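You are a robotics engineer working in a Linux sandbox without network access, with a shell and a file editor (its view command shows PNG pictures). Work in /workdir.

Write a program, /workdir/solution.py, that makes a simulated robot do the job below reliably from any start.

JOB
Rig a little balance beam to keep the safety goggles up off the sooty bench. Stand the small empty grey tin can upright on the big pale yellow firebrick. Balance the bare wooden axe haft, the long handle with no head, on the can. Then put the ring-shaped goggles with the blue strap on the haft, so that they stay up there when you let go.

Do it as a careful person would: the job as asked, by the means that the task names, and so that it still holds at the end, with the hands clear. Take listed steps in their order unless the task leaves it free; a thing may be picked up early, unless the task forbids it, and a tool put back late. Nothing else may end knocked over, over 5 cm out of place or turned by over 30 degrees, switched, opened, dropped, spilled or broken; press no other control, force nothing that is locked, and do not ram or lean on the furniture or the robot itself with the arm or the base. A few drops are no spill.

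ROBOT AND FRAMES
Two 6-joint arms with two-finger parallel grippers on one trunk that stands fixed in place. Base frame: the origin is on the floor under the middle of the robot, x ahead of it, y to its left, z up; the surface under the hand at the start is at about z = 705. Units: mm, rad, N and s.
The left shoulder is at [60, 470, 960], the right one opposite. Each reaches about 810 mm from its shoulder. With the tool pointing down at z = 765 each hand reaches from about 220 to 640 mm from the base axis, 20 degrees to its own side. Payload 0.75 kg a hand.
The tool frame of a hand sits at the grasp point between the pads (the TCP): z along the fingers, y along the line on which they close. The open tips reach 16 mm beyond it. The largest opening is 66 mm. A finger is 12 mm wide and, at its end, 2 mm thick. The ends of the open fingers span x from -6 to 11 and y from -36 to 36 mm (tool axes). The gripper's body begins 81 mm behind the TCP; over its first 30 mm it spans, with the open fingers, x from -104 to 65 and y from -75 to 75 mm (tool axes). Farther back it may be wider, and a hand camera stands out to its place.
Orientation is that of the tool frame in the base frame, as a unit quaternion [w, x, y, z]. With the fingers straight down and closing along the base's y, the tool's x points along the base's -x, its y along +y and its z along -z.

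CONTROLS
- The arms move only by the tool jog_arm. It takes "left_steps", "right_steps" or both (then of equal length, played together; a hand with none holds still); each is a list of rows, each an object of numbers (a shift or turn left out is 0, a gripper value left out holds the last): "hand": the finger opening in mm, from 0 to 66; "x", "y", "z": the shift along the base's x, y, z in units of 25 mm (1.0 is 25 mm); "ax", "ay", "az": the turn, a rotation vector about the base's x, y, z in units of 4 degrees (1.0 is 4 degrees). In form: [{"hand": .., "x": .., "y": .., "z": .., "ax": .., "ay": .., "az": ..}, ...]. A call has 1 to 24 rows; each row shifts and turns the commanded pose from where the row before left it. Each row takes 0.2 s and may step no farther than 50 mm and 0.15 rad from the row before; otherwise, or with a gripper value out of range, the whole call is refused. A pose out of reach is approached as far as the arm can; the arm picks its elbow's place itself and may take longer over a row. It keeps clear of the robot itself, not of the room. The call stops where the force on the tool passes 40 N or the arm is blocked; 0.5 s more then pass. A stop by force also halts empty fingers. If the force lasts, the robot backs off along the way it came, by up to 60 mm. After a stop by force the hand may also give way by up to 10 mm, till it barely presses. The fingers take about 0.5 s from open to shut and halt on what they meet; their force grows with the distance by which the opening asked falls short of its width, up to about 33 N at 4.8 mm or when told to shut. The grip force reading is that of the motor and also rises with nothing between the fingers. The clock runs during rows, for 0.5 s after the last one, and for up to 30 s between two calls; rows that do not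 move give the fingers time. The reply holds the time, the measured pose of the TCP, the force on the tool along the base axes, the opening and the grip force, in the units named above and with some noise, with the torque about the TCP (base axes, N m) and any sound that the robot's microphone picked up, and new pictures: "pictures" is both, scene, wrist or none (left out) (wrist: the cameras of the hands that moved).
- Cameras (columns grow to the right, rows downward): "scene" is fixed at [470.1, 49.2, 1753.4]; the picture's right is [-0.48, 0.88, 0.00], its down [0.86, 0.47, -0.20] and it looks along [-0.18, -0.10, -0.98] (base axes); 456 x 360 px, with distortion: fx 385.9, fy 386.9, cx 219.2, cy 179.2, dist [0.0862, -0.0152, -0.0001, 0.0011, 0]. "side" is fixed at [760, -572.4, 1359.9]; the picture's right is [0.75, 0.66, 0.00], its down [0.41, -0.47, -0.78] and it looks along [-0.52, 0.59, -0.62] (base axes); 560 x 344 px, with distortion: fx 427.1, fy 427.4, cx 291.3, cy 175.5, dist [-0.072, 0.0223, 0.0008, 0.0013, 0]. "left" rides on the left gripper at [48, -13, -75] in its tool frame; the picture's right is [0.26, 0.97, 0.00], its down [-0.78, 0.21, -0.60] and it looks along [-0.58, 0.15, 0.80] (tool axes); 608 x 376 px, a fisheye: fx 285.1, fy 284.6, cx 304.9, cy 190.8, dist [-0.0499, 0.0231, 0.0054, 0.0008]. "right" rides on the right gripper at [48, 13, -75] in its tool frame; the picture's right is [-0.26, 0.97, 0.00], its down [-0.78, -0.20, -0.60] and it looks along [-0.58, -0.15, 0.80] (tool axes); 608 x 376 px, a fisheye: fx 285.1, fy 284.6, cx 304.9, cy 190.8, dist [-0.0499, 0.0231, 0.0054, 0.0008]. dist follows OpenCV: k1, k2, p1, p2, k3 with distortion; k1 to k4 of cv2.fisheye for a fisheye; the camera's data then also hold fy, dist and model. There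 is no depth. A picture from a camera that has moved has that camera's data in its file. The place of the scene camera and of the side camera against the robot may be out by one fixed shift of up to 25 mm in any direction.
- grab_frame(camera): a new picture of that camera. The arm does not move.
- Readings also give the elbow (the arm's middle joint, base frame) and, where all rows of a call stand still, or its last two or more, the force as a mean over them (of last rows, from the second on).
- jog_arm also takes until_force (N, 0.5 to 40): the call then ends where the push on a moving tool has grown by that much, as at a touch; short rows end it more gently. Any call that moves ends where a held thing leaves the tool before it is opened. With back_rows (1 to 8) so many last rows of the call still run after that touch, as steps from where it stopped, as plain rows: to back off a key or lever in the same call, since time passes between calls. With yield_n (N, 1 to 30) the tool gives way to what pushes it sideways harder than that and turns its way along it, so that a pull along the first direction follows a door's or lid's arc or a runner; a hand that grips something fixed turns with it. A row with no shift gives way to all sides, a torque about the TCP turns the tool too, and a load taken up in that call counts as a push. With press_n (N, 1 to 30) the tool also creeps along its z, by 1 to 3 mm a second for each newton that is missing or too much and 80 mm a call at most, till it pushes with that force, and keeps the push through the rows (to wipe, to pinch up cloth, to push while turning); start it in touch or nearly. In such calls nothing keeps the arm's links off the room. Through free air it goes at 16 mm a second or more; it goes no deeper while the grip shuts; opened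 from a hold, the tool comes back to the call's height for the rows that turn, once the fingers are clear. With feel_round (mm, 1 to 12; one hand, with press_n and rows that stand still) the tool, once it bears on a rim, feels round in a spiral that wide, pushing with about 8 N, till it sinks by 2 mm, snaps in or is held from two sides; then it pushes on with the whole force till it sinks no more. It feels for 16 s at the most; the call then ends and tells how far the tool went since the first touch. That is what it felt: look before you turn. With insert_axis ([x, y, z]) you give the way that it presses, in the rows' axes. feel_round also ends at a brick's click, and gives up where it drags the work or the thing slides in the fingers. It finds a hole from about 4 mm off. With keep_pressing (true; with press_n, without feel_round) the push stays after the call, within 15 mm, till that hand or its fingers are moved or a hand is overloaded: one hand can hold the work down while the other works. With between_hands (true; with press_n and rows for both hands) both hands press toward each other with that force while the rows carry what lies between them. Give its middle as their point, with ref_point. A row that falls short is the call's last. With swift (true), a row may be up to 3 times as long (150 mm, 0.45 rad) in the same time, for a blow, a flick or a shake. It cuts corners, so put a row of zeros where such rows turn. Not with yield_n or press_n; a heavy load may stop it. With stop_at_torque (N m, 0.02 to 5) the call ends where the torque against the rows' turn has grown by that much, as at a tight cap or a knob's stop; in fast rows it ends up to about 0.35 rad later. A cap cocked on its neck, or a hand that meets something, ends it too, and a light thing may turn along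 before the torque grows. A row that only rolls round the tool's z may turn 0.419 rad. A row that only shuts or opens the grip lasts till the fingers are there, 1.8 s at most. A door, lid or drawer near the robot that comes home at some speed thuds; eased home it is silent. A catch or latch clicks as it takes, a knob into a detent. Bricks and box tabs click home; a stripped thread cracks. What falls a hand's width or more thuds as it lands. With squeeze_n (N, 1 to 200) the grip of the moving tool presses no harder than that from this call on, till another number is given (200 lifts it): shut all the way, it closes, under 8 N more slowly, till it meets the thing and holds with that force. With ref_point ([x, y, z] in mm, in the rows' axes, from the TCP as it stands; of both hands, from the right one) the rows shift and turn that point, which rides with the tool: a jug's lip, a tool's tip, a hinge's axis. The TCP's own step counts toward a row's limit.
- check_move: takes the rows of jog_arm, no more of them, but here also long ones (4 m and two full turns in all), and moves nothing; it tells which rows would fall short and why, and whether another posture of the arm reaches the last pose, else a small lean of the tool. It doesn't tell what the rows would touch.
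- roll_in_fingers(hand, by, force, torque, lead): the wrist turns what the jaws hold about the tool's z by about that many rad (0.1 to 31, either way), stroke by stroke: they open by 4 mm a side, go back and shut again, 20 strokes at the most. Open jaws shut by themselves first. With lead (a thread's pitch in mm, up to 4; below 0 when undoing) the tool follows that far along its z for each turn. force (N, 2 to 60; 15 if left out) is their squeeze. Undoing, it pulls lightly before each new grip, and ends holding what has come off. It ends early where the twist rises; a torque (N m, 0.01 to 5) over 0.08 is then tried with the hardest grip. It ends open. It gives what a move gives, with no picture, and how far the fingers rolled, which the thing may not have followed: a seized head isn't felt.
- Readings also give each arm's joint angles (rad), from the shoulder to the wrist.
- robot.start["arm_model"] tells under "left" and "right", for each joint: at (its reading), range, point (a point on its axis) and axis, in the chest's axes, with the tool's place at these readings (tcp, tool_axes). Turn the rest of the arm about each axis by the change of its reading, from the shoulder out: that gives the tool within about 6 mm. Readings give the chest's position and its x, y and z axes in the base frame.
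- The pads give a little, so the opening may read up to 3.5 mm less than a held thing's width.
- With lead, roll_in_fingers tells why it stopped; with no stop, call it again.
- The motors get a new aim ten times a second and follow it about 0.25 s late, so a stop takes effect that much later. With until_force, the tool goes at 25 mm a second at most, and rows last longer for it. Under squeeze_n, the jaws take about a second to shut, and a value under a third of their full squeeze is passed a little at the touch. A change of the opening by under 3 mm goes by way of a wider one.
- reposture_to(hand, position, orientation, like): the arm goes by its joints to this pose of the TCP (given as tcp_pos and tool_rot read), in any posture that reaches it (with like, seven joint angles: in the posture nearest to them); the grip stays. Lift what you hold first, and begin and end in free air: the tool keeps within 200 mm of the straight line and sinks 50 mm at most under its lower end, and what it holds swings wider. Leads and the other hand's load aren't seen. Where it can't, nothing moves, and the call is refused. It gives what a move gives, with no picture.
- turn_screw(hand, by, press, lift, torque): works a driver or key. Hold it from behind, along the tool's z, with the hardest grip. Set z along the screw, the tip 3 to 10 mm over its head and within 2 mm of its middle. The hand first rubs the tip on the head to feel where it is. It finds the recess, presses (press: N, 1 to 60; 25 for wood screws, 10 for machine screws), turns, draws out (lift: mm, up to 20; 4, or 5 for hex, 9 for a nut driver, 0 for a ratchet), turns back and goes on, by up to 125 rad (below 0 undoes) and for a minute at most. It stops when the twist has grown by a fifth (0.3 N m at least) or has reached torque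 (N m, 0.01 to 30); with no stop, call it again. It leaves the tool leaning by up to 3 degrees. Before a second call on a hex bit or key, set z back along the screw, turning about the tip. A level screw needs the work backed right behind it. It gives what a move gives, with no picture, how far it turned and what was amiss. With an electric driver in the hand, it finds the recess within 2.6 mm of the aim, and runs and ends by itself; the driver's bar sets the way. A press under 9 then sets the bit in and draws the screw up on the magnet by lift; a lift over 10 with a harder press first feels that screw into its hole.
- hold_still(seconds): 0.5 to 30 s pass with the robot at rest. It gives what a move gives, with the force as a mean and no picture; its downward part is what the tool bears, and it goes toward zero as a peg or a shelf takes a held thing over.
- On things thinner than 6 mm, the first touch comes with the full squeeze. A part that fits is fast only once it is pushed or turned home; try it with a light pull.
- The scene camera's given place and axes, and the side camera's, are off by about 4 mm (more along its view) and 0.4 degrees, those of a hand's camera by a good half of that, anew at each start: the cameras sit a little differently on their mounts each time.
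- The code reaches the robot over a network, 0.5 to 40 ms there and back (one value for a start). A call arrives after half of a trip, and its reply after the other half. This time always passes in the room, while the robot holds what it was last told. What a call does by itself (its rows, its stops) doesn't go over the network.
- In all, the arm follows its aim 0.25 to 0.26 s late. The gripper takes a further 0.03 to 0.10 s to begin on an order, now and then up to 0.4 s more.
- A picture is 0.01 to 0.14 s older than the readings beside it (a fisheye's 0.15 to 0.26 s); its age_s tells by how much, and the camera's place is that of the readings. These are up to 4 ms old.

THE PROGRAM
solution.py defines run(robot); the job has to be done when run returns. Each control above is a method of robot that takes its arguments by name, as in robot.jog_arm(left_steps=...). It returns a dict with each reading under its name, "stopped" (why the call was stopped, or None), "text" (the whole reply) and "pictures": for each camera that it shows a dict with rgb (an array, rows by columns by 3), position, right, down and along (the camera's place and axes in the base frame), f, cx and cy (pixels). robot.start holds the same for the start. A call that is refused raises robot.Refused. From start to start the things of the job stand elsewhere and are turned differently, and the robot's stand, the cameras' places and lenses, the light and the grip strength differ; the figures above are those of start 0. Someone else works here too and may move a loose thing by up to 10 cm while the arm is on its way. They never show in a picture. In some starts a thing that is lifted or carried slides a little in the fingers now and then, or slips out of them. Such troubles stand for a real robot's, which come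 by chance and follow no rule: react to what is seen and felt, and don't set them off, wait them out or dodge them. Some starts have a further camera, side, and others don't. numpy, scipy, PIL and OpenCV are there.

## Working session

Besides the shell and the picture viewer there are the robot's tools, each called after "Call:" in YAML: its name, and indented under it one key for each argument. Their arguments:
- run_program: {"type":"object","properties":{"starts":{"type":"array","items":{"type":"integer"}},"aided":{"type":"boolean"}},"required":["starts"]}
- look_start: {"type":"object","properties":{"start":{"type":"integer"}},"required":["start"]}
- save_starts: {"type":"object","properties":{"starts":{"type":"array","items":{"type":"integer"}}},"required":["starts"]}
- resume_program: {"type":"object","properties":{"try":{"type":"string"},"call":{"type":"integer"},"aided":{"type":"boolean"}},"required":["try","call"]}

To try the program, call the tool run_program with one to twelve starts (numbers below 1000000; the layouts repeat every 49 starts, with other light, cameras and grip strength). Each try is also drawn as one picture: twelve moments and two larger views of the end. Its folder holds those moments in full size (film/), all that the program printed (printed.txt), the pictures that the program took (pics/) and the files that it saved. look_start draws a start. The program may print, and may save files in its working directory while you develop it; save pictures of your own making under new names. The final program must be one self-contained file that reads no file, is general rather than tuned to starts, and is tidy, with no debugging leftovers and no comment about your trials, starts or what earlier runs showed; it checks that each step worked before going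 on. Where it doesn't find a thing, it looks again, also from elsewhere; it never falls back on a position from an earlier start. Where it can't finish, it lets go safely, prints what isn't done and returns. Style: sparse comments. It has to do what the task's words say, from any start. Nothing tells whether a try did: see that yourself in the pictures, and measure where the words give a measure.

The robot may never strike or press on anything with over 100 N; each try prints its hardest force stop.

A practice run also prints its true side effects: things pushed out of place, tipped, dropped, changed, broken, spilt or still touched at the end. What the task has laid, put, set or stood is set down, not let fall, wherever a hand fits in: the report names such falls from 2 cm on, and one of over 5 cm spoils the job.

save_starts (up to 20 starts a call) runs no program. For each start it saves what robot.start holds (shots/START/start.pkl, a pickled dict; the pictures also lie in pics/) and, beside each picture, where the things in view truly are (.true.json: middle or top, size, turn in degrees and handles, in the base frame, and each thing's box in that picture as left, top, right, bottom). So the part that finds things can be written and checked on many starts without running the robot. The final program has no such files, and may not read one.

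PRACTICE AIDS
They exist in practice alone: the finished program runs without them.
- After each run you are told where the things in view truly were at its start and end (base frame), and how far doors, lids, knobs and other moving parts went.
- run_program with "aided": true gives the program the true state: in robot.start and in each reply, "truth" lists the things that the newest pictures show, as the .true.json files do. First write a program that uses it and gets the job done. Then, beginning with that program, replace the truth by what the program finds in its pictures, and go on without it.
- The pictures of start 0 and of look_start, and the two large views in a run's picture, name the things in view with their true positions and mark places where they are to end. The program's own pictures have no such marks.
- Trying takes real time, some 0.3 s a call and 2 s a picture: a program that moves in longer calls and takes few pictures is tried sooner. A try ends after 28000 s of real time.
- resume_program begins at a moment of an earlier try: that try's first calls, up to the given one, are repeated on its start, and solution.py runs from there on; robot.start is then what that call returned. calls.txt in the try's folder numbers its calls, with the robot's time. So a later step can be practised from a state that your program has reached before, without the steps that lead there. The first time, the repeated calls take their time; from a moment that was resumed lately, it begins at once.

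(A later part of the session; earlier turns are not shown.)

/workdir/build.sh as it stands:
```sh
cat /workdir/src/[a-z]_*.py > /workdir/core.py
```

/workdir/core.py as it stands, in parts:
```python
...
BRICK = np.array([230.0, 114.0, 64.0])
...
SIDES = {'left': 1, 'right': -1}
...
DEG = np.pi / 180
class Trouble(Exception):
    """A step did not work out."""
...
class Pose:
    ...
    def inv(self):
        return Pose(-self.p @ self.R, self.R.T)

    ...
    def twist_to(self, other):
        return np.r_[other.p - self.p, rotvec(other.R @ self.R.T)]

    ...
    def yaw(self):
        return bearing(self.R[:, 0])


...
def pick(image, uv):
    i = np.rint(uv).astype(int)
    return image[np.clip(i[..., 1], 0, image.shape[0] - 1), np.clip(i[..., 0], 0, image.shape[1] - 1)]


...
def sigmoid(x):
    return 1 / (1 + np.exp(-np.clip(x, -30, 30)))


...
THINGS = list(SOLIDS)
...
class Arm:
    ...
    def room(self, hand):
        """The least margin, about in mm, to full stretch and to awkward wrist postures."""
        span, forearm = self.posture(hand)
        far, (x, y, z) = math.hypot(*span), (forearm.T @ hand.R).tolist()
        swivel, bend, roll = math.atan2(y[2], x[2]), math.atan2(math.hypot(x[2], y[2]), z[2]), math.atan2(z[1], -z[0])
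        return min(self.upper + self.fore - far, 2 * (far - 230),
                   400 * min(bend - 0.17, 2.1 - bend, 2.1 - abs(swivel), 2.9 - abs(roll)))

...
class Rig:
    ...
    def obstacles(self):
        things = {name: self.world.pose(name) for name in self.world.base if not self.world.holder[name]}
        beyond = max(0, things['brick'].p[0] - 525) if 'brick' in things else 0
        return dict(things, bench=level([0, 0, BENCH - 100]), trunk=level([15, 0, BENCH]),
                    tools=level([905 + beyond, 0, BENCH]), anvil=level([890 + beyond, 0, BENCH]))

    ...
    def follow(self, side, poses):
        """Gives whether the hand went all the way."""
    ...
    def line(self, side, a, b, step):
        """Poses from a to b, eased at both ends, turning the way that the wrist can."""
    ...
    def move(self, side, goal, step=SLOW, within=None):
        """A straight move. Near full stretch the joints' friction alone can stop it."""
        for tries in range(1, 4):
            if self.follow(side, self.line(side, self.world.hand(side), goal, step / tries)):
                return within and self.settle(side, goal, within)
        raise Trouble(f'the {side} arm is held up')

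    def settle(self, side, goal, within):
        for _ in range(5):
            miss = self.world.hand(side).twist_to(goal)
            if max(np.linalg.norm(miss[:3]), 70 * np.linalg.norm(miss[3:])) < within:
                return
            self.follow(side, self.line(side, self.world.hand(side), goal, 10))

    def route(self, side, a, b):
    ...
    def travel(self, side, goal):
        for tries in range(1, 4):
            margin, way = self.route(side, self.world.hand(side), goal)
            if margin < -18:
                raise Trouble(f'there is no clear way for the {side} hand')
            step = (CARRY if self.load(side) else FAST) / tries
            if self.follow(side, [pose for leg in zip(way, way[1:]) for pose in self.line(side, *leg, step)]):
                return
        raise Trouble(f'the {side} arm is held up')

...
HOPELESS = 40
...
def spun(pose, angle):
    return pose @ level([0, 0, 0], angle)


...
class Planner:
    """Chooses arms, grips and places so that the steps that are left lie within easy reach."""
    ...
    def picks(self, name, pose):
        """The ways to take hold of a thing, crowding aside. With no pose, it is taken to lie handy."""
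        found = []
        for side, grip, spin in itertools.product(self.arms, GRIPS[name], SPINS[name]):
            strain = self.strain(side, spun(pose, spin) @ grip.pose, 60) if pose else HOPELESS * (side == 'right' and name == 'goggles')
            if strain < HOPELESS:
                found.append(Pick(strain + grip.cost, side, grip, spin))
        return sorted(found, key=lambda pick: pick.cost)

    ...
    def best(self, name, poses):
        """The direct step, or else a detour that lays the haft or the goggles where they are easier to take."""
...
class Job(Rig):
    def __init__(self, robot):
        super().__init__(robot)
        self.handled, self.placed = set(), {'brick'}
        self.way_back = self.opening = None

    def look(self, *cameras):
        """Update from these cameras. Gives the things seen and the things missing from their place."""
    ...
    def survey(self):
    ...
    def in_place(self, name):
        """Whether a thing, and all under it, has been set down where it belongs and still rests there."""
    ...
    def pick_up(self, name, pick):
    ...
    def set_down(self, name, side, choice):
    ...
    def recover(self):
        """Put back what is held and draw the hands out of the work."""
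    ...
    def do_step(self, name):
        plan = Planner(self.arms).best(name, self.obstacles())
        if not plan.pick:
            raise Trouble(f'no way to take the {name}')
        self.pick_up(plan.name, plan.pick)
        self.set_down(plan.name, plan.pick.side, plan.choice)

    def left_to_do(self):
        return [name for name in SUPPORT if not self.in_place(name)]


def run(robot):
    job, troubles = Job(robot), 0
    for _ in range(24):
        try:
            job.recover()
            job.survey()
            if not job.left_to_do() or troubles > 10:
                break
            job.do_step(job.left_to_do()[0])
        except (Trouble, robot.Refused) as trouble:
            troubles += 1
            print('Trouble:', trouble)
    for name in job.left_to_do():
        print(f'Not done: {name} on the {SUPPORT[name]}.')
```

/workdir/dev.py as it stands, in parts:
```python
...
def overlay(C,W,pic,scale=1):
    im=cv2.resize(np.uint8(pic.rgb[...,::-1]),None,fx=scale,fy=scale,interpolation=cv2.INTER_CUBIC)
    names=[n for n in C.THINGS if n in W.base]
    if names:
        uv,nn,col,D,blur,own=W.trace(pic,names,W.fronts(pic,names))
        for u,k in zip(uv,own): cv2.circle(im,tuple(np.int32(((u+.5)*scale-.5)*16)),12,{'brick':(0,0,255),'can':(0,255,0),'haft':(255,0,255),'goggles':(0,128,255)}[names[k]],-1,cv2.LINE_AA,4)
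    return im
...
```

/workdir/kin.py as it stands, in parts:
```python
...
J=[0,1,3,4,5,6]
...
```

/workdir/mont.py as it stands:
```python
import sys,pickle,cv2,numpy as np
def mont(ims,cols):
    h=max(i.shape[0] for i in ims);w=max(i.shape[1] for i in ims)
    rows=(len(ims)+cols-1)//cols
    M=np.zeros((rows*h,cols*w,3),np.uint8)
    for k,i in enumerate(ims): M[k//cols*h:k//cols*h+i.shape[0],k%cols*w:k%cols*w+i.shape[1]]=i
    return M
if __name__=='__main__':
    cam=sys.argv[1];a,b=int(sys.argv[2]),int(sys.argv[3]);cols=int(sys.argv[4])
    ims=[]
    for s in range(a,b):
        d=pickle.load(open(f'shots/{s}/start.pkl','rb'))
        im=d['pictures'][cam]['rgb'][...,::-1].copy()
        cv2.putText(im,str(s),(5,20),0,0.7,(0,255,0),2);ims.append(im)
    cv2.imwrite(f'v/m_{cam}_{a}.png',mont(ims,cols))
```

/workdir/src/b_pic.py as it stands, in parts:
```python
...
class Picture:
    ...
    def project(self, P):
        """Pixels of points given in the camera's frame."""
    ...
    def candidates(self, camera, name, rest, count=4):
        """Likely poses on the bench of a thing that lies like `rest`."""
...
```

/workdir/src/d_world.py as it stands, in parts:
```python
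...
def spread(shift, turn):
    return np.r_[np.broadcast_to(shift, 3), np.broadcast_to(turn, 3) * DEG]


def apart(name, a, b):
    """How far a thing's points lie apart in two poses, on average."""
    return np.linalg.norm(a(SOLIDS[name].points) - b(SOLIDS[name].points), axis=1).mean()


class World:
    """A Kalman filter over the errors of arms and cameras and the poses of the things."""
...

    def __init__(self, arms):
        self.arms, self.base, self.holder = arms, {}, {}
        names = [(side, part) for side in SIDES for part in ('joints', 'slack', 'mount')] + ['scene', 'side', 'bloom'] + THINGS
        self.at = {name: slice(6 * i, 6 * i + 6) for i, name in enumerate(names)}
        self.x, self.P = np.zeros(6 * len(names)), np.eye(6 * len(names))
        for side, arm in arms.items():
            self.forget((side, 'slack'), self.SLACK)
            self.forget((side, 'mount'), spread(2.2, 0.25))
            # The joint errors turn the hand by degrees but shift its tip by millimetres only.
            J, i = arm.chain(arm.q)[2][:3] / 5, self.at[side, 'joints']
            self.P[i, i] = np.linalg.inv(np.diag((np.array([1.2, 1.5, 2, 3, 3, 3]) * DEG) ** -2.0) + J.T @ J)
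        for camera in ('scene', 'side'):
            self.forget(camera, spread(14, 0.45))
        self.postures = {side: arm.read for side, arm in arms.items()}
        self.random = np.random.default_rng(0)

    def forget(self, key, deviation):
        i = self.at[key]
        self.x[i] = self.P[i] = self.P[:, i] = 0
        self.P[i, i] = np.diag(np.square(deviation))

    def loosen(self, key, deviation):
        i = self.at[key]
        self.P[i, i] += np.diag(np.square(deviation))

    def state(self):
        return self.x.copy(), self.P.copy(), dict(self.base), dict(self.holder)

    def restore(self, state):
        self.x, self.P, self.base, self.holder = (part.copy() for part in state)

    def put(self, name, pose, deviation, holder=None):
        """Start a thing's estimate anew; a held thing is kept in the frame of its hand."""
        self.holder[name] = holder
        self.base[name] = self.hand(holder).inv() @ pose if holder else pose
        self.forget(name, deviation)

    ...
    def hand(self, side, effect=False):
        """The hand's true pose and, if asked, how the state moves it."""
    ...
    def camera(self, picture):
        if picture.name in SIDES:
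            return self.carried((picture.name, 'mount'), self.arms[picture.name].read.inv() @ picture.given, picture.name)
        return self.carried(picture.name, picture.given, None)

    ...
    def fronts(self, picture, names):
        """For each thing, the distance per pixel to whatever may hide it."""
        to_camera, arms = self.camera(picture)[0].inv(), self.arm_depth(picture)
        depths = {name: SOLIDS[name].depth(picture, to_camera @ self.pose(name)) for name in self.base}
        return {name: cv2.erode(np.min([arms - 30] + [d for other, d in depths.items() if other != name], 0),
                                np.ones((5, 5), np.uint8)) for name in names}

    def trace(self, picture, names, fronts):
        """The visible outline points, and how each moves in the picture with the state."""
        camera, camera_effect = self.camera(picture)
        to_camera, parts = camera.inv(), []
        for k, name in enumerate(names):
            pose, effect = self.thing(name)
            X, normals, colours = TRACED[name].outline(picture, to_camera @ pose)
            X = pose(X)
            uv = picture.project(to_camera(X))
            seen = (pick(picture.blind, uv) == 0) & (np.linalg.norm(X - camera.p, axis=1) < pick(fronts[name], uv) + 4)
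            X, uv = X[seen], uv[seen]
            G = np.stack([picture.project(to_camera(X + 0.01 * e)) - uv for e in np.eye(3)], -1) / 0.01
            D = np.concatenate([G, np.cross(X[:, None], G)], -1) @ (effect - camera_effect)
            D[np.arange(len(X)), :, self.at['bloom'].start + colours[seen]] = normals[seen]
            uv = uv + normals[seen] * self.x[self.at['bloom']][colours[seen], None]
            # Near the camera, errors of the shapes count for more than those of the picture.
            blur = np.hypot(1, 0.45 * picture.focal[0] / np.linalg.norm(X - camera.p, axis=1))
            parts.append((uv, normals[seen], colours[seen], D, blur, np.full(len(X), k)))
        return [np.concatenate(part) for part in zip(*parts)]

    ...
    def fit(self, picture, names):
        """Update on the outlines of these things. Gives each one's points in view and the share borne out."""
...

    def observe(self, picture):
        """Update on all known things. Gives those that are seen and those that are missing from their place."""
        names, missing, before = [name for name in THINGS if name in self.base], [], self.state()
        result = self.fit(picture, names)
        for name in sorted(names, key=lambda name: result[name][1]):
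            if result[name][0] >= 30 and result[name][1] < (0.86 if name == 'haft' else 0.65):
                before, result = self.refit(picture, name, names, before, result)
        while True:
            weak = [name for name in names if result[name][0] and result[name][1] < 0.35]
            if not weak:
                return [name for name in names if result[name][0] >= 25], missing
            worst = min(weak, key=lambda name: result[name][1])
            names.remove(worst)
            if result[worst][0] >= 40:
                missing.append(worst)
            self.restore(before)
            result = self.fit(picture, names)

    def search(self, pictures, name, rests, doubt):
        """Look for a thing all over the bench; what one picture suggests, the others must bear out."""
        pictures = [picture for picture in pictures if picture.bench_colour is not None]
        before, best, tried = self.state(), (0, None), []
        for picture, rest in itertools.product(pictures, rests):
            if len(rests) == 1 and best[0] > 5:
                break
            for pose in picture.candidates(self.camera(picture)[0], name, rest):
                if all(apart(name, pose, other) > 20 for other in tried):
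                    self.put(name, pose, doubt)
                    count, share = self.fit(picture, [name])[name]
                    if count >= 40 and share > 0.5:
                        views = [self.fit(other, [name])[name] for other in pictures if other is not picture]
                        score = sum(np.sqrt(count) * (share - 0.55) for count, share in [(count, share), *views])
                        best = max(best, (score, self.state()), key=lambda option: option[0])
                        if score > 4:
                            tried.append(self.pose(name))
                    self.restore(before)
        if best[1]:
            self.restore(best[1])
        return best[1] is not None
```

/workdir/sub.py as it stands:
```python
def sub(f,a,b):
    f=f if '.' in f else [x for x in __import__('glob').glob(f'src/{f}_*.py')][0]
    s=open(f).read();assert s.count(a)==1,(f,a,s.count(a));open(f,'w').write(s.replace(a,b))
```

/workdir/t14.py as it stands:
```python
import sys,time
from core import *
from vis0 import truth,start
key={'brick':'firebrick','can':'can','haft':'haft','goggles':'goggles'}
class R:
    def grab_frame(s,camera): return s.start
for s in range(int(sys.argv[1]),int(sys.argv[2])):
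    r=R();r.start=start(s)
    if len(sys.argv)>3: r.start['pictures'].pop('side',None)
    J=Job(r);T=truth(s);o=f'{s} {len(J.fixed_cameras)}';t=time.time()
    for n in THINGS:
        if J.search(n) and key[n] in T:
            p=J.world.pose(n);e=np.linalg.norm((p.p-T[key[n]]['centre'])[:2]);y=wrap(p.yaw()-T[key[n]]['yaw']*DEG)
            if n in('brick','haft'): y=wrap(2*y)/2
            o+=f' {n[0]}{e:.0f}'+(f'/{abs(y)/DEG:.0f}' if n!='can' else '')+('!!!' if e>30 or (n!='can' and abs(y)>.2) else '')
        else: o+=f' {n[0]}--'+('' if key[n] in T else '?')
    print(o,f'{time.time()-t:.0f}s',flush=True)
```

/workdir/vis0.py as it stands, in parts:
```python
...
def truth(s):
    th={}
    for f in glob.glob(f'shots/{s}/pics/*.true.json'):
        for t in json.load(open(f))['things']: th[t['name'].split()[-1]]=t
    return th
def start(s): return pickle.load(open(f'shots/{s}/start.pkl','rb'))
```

View /workdir/v/a.png

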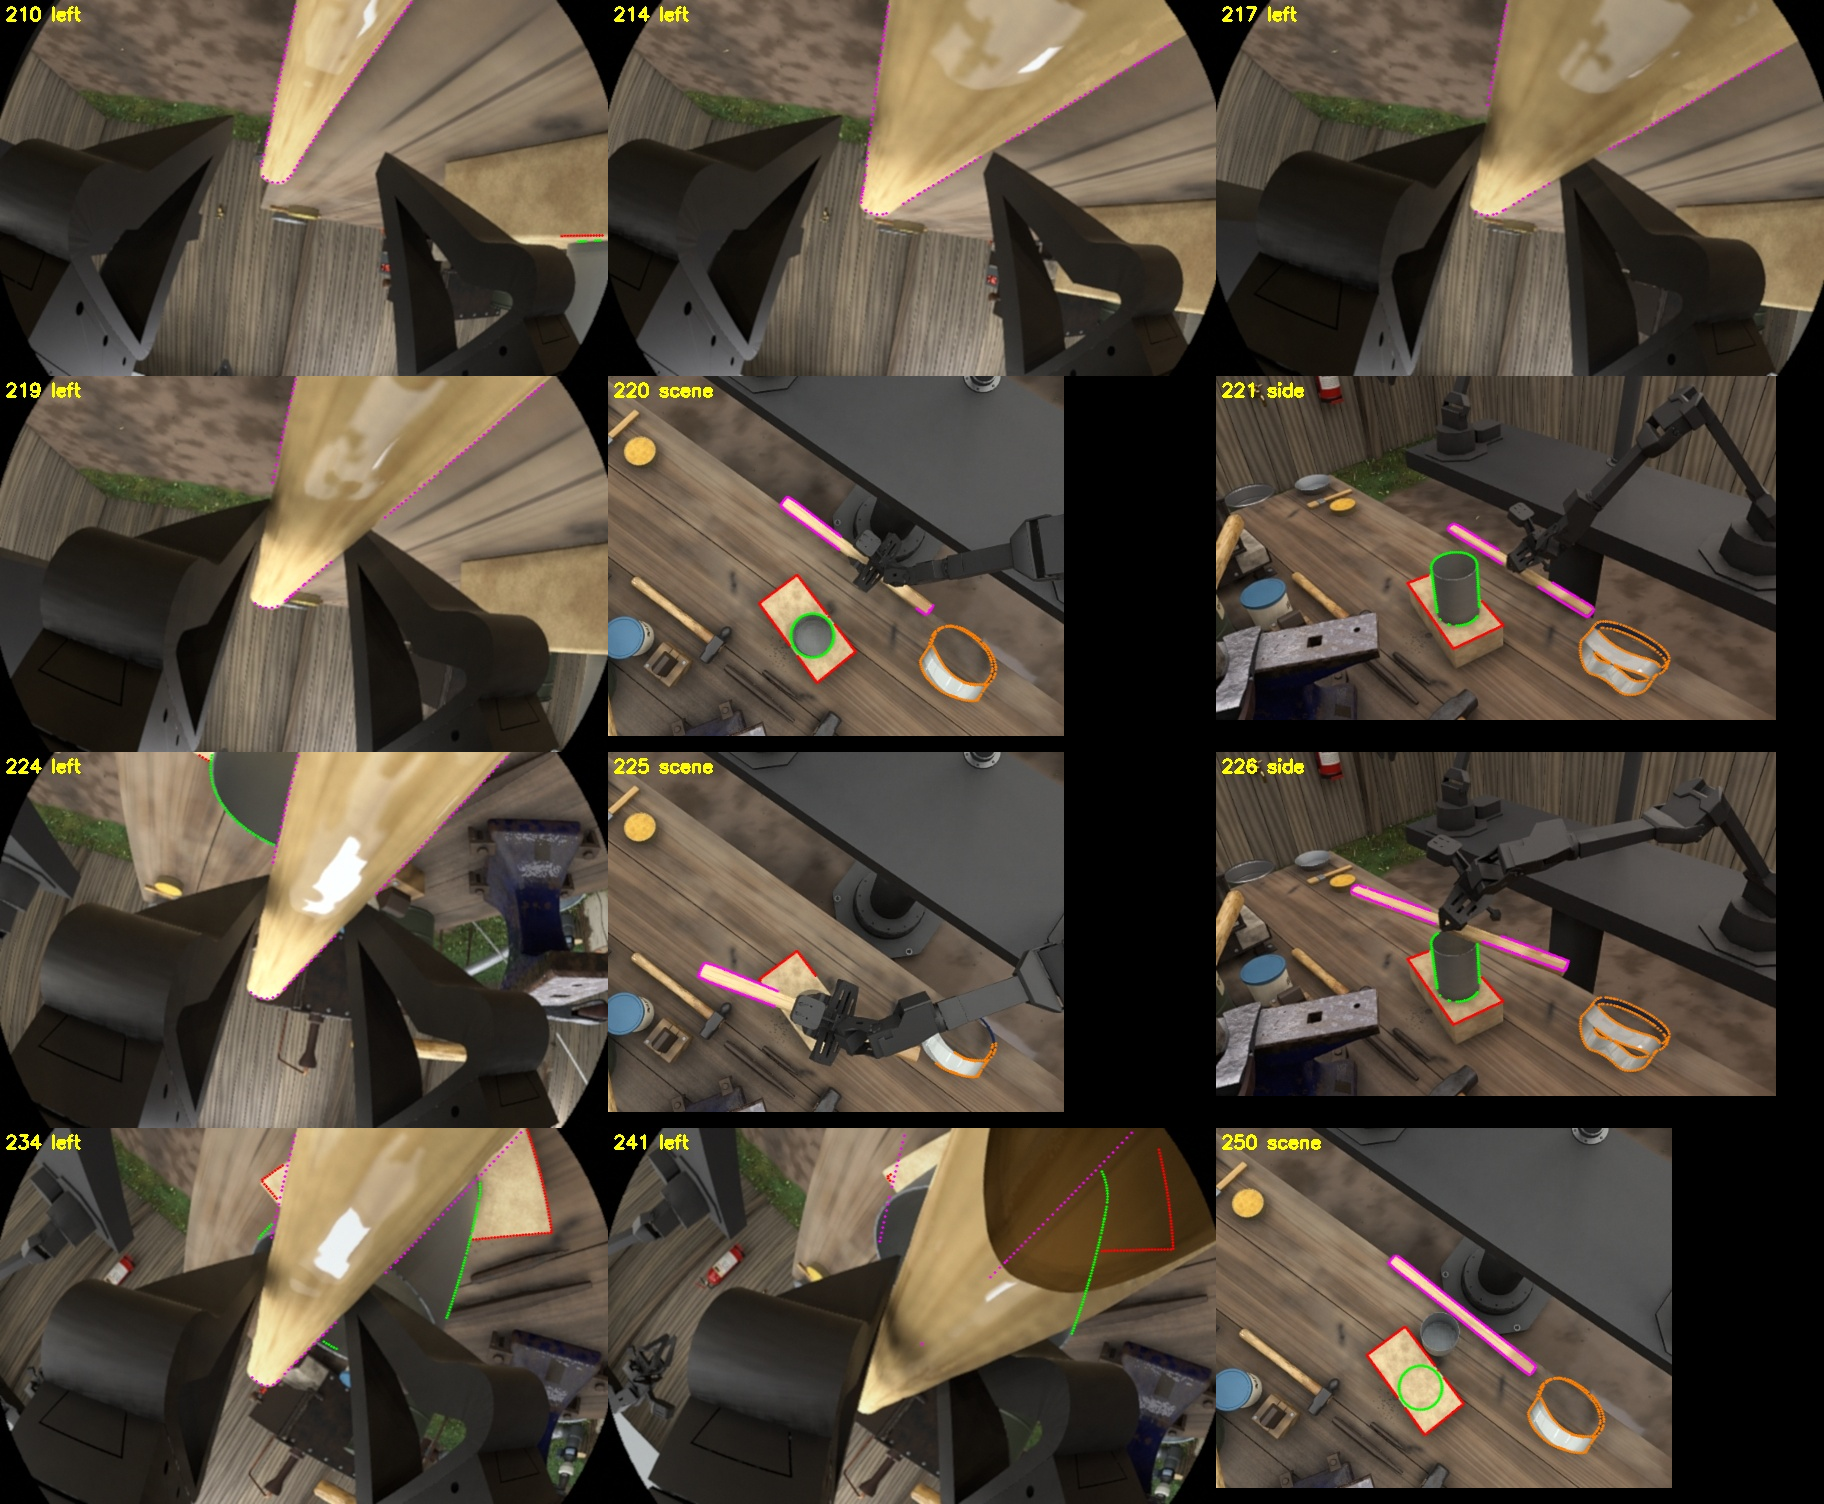

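```bash
cd /workdir; python3 - <<'E'
from sub import sub
sub('d','''        self.x[i] = self.P[i] = self.P[:, i] = 0
        self.P[i, i] = np.diag(np.square(deviation))

    def loosen(self, key, deviation):
        i = self.at[key]
        self.P[i, i] += np.diag(np.square(deviation))
''','''        self.x[i] = self.P[i] = self.P[:, i] = 0
        self.loosen(key, deviation)

    def loosen(self, key, deviation):
        i, ways = self.at[key], np.diag(deviation)
        if key == 'haft':
            # Its roll hardly shows in a picture, and neither the bench nor the pads let it roll.
            axis = self.base[key].R[:, 0]
            ways[3:] -= 0.93 * np.outer(axis, axis) @ ways[3:]
        self.P[i, i] += ways @ ways.T
''')
sub('d','''            X = pose(X)
            uv = picture.project(to_camera(X))
            seen = (pick(picture.blind, uv) == 0) & (np.linalg.norm(X - camera.p, axis=1) < pick(fronts[name], uv) + 4)
''','''            seen = np.full(len(X), True)
            if name == 'brick' and picture.name in SIDES:
                # From low down, a lit side can be taken for the top.
                eye = pose.inv()(camera.p)[:2] * np.sign(X[:, :2])
                seen = np.all(np.minimum(eye, np.abs(X[:, :2])) < BRICK[:2] / 2 - 0.1, 1)
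            X = pose(X)
            uv = picture.project(to_camera(X))
            seen &= (pick(picture.blind, uv) == 0) & (np.linalg.norm(X - camera.p, axis=1) < pick(fronts[name], uv) + 4)
''')
sub('d','''            if result[name][0] >= 30 and result[name][1] < (0.86 if name == 'haft' else 0.65):
''','''            if self.decides(picture, name) and result[name][0] >= 30 and result[name][1] < (0.86 if name == 'haft' else 0.65):
''')
sub('d','''    def observe(self, picture):''','''    def decides(self, picture, name):
        """Whether this camera sees a thing well enough to overrule what is known of it."""
        if self.holder[name] or picture.name not in SIDES:
            return self.holder[name] in (None, picture.name)
        return name != 'brick' and np.linalg.norm(self.pose(name).p - picture.given.p) < 300

    def observe(self, picture):''')
s=open('src/d_world.py').read();i=s.index("    def search(self, pictures")
open('src/d_world.py','w').write(s[:i]+'''    def search(self, pictures, name, rests, doubt):
        """Look for a thing all over the bench; what one picture suggests, the others must bear out."""
        pictures = [picture for picture in pictures if picture.bench_colour is not None]
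        before, found = self.state(), []
        for picture, rest in itertools.product(pictures, rests):
            if len(rests) == 1 and any(score > 7 for score, _ in found):
                break
            for pose in picture.candidates(self.camera(picture)[0], name, rest):
                if all(score < 5 or apart(name, pose, other) > 20 for score, other in found):
                    self.put(name, pose, doubt)
                    count, share = self.fit(picture, [name])[name]
                    if count >= 40 and share > 0.5:
                        views = [(count, share)] + [self.fit(other, [name])[name] for other in pictures if other is not picture]
                        found.append((sum(np.sqrt(count) * (share - 0.55) for count, share in views), self.pose(name)))
                    self.restore(before)
        score, pose = max(found, key=lambda option: option[0], default=(0, None))
        if score > 0.5:
            self.put(name, pose, doubt * np.repeat([0.6, 0.4], 3))
        return score > 0.5


''')
sub('e','''        for tries in range(1, 4):
            if self.follow(side, self.line(side, self.world.hand(side), goal, step / tries)):
                return within and self.settle(side, goal, within)
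        raise Trouble(f'the {side} arm is held up')

    def settle(self, side, goal, within):
        for _ in range(5):
            miss = self.world.hand(side).twist_to(goal)
            if max(np.linalg.norm(miss[:3]), 70 * np.linalg.norm(miss[3:])) < within:
                return
            self.follow(side, self.line(side, self.world.hand(side), goal, 10))
''','''        if within and self.arms[side].room(goal) < 5:
            raise Trouble(f'out of reach for the {side} hand')
        for tries in range(1, 4):
            if self.follow(side, self.line(side, self.world.hand(side), goal, step / tries)):
                return within and self.settle(side, goal, within)
        raise Trouble(f'{side} arm held up')

    def settle(self, side, goal, within):
        for tries in range(5):
            twist = self.world.hand(side).twist_to(goal)
            miss = max(np.linalg.norm(twist[:3]), 70 * np.linalg.norm(twist[3:]))
            if miss < within:
                return
            if tries > 1 and miss > 12:
                raise Trouble(f'{side} arm held up')
            self.follow(side, self.line(side, self.world.hand(side), goal, 10))
''')
sub('e',"""f'there is no clear way for the {side} hand'""","f'no clear way for the {side} hand'")
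sub('e',"""        raise Trouble(f'the {side} arm is held up')""","""        raise Trouble(f'{side} arm held up')""")
sub('f','''    def __init__(self, arms):
        self.arms = arms
''','''    def __init__(self, arms, failed=()):
        self.arms, self.failed = arms, failed
''')
sub('f','''            if strain < HOPELESS:
                found''','''            if pose:
                axes = (spun(pose, spin) @ grip.pose).R
                strain += 3 * sum(side == tried and np.sum(axes * hand.R) > 2.7 for tried, hand in self.failed[1:])
            if strain < HOPELESS:
                found''')
sub('g','''        self.way_back = self.opening = None
''','''        self.way_back = self.opening = None
        self.failed = []
''')
sub('g','''        plan = Planner(self.arms).best(name, self.obstacles())
        if not plan.pick:
            raise Trouble(f'no way to take the {name}')
        self.pick_up(plan.name, plan.pick)
        self.set_down(plan.name, plan.pick.side, plan.choice)
''','''        _, thing, choice, pick = Planner(self.arms, self.failed).best(name, self.obstacles())
        if not pick:
            raise Trouble(f'no way to take the {name}')
        self.failed.append((pick.side, spun(self.world.pose(thing), pick.spin) @ pick.grip.pose))
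        self.pick_up(thing, pick)
        self.set_down(thing, pick.side, choice)
        self.failed.clear()

    def start_afresh(self):
        """Drop the calibration and find the loose things anew, in case a wrong match has misled the estimates."""
        built = {name: self.world.pose(name) for name in THINGS if self.in_place(name)}
        self.world = World(self.arms)
        for name, pose in built.items():
            self.world.put(name, pose, spread([12, 12, 1], [0.5, 0.5, 3]))
''')
sub('g','''    job, troubles = Job(robot), 0
    for _ in range(24):
        try:
            job.recover()
            job.survey()
            if not job.left_to_do() or troubles > 10:
                break
            job.do_step(job.left_to_do()[0])
        except''','''    job, troubles = Job(robot), 0
    for _ in range(30):
        try:
            job.recover()
            if troubles % 3 == 2:
                job.start_afresh()
            job.survey()
            if not job.left_to_do() or troubles > 7:
                break
            job.do_step(job.left_to_do()[0])
            troubles = 0
        except''')
E
sh build.sh; export OMP_NUM_THREADS=1 OPENBLAS_NUM_THREADS=1; python3 t14.py 26 34 > v/m1.txt & python3 t14.py 40 50 noside > v/m2.txt; wait; cat v/m1.txt v/m2.txt; python3 mock.py 0 2
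```

```text
26 2 b3/0 c5 h17/0 g13/0 14s
27 2 b3/1 c11 h3/0 g1/0 15s
28 2 b3/0 c2 h5/0 g4/0 16s
29 2 b5/0 c2 h734/1!!! g3/1 12s
30 2 b5/1 c7 h2/0 g9/0 16s
31 2 b4/0 c6 h4/1 g1/0 18s
32 2 b6/0 c3 h8/1 g4/1 13s
33 2 b9/0 c5 h4/0 g0/1 12s
40 1 b7/0 c14 h5/1 g2/1 12s
41 1 b14/0 c5 h2/0 g4/0 9s
42 1 b21/0 c1 h15/1 g9/1 8s
43 1 b11/1 c16 h17/1 g8/1 10s
44 1 b10/0 c3 h15/0 g6/1 10s
45 1 b7/0 c12 h1/0 g7/1 13s
46 1 b11/0 c4 h9/0 g4/0 13s
47 1 b16/0 c11 h11/0 g3/1 13s
48 1 b12/0 c7 h9/0 g2/1 9s
49 1 b14/1 c12 h13/0 g15/1 11s
0 2 2 |c r l25 o42 2 3 2 |g l l0 o66 2 4 2 |h l l40 o56 3 3 2 |g l l30 o66 2 5 2 2 W2 180 2 2 rows 806 18s
1 2 2 |c r l30 o42 2 3 2 |h r l30 o56 2 4 2 |g l l40 o66 2 4 2 2 W2 180 2 2 rows 598 10s
```

```bash
cd /workdir; cat > t15.py <<'E'
import sys,dev,core
from core import *
from vis0 import truth,start
from mont import mont
class R:
    def grab_frame(s,camera): return s.start
r=R();r.start=start(int(sys.argv[1]));J=Job(r);print(truth(int(sys.argv[1]))['haft']['centre'])
fit=World.fit
def f(W,p,n):
    o=fit(W,p,n)
    if n==['haft']: print(p.name,np.round(W.pose('haft').p),round(W.pose('haft').yaw()/DEG),np.round(o['haft'],2))
    return o
World.fit=f
for n in THINGS: J.search(n)
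cv2.imwrite('v/a.png',mont([dev.overlay(core,J.world,J.picture(c)) for c in r.start['pictures']],2))
E
python3 t15.py 29
```

```text
[372.0, -256.0, 716.0]
scene [665. 416. 705.] 90 [114.     0.96]
side [660. 421. 705.] 90 [63.    0.61]
left [663. 417. 705.] 90 [67.    0.97]
right [663. 417. 705.] 90 [0. 0.]
scene [667. 450. 705.] 90 [105.     0.94]
side [661. 442. 705.] 90 [58.    0.58]
left [665. 440. 705.] 90 [52.    0.87]
right [665. 440. 705.] 90 [0. 0.]
scene [669. 569. 705.] 90 [62.    0.83]
side [669. 569. 705.] 90 [0. 0.]
left [669. 569. 705.] 90 [0. 0.]
right [669. 569. 705.] 90 [0. 0.]
scene [669. 514. 705.] 90 [78.   0.9]
side [664. 515. 705.] 90 [22.    0.72]
left [664. 513. 705.] 90 [16.   0.8]
right [664. 513. 705.] 90 [0. 0.]
```

View /workdir/v/a.png

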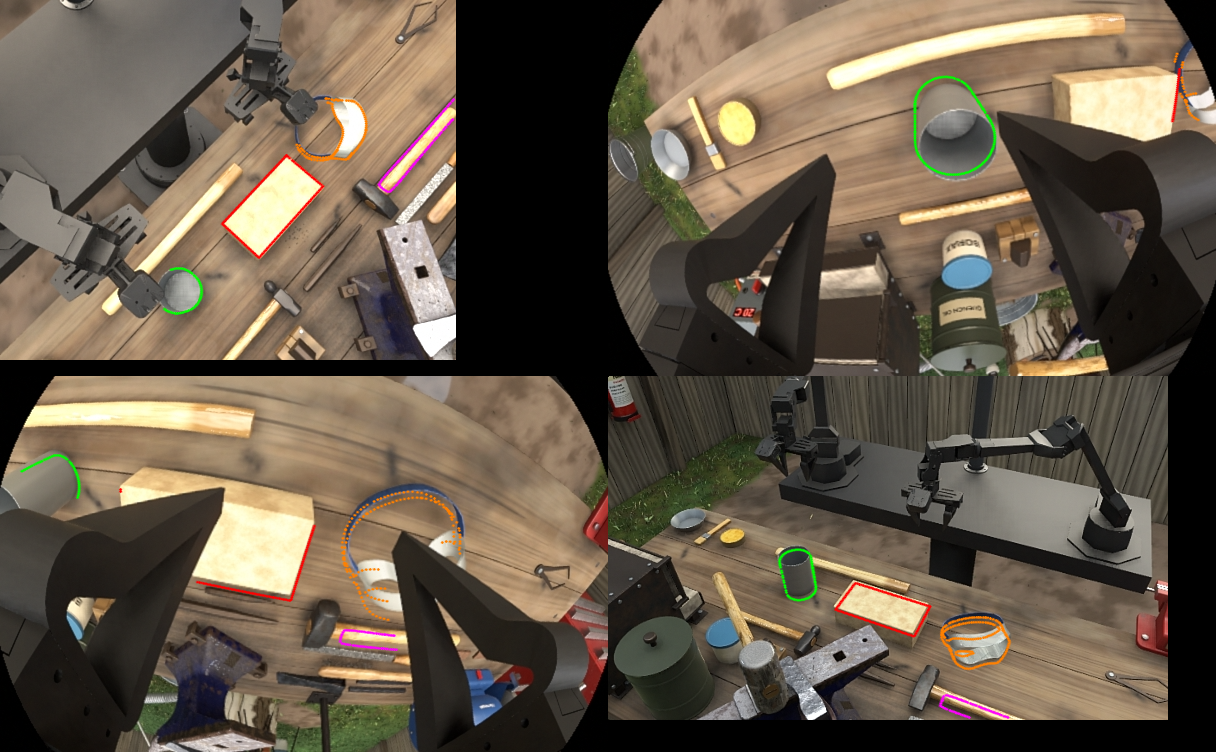

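```bash
cd /workdir; python3 - <<'E'
from sub import sub
sub('b',"""            best[np.hypot(xs[:, None] - xs[i], ys - ys[j]) < 45] = 0
""","""            near = found[-1].inv()(np.dstack([gx, gy, np.full_like(gx, rest.p[2])])[pad:-pad, pad:-pad])
            best[np.linalg.norm(near / [5 if name == 'haft' else 1, 1, 1], axis=2) < 45] = 0
""")
sub('d',"""                        found.append((sum(np.sqrt(count) * (share - 0.55) for count, share in views), self.pose(name)))
""","""                        score = sum(np.sqrt(count) * (share - 0.55) for count, share in views)
                        found.append((score - 4 * sigmoid((pose.p[0] - TOOL_ROW) / 10), self.pose(name)))
""")
sub('d',"any(score > 7 for","any(score > 8 for")
sub('a',"BENCH = 705.0\n","BENCH = 705.0\nTOOL_ROW = 630.0\n")
E
sh build.sh; export OMP_NUM_THREADS=1 OPENBLAS_NUM_THREADS=1; python3 t14.py 0 30 > v/m1.txt & python3 t14.py 29 60 noside > v/m2.txt; wait; cat v/m1.txt v/m2.txt | awk '{printf "%s | ", $0} NR%3==0{print ""}'
```

```text
0 2 b2/0 c5 h10/0 g3/0 13s | 1 2 b1/0 c8 h2/1 g3/0 13s | 2 2 b9/0 c10 h6/0 g1/0 13s | 
3 2 b2/0 c15 h4/0 g4/1 12s | 4 2 b5/0 c4 h6/0 g5/0 12s | 5 2 b6/0 c3 h17/0 g3/0 10s | 
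6 2 b4/0 c6 h6/0 g3/0 9s | 7 2 b1/0 c10 h9/0 g1/1 9s | 8 2 b11/0 c8 h9/0 g5/0 10s | 
9 2 b3/0 c7 h4/0 g3/0 12s | 10 2 b7/0 c8 h5/0 g4/0 9s | 11 2 b6/0 c1 h12/0 g5/0 11s | 
12 2 b2/0 c5 h5/0 g4/1 9s | 13 2 b11/0 c7 h13/0 g7/0 9s | 14 2 b4/0 c4 h5/0 g1/1 11s | 
15 2 b6/0 c9 h12/0 g4/0 9s | 16 2 b12/0 c5 h7/0 g7/0 9s | 17 2 b9/0 c7 h7/0 g7/1 9s | 
18 2 b18/0 c11 h17/0 g10/0 10s | 19 2 b8/0 c9 h6/0 g5/0 10s | 20 2 b8/0 c4 h3/0 g2/2 9s | 
21 2 b3/0 c4 h4/0 g2/0 9s | 22 2 b4/0 c5 h10/0 g3/1 10s | 23 2 b2/0 c14 h2/0 g5/1 11s | 
24 2 b9/0 c8 h13/0 g8/1 12s | 25 2 b15/0 c10 h10/1 g16/0 11s | 26 2 b3/0 c5 h19/0 g13/0 10s | 
27 2 b3/1 c11 h3/0 g1/0 10s | 28 2 b3/0 c2 h7/0 g4/0 8s | 29 2 b5/0 c2 h3/1 g3/1 9s | 
29 1 b5/0 c2 h2/1 g5/1 9s | 30 1 b5/1 c14 h4/0 g10/1 14s | 31 1 b8/0 c8 h7/1 g2/0 12s | 
32 1 b6/0 c7 h6/1 g5/1 15s | 33 1 b12/0 c6 h11/0 g3/1 11s | 34 1 b8/0 c16 h7/0 g4/1 9s | 
35 1 b8/1 c18 h34/0!!! g2/1 13s | 36 1 b9/0 c10 h4/0 g2/0 8s | 37 1 b2/0 c10 h7/0 g3/1 10s | 
38 1 b8/0 c9 h13/0 g3/0 9s | 39 1 b8/0 c17 h6/0 g5/1 8s | 40 1 b7/0 c14 h5/1 g2/1 8s | 
41 1 b14/0 c4 h2/0 g4/0 7s | 42 1 b21/0 c1 h15/1 g9/1 7s | 43 1 b11/1 c16 h16/1 g8/1 7s | 
44 1 b10/0 c3 h15/0 g6/1 7s | 45 1 b7/0 c14 h11/0 g7/1 11s | 46 1 b11/0 c4 h8/0 g4/0 8s | 
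47 1 b16/0 c9 h13/0 g3/1 11s | 48 1 b12/0 c4 h9/0 g2/1 10s | 49 1 b14/1 c12 h12/1 g15/1 8s | 
50 1 b6/0 c9 h7/1 g4/1 8s | 51 1 b5/1 c11 h9/0 g11/1 12s | 52 1 b6/0 c18 h7/0 g6/0 9s | 
53 1 b8/0 c4 h8/0 g10/0 7s | 54 1 b6/1 c5 h5/1 g4/1 8s | 55 1 b12/1 c5 h5/0 g11/0 7s | 
56 1 b6/1 c10 h11/0 g3/1 8s | 57 1 b1/0 c16 h8/0 g7/0 8s | 58 1 b5/0 c12 h2/0 g2/0 7s | 
59 1 b7/0 c6 h41/0!!! g7/0 9s | 
```

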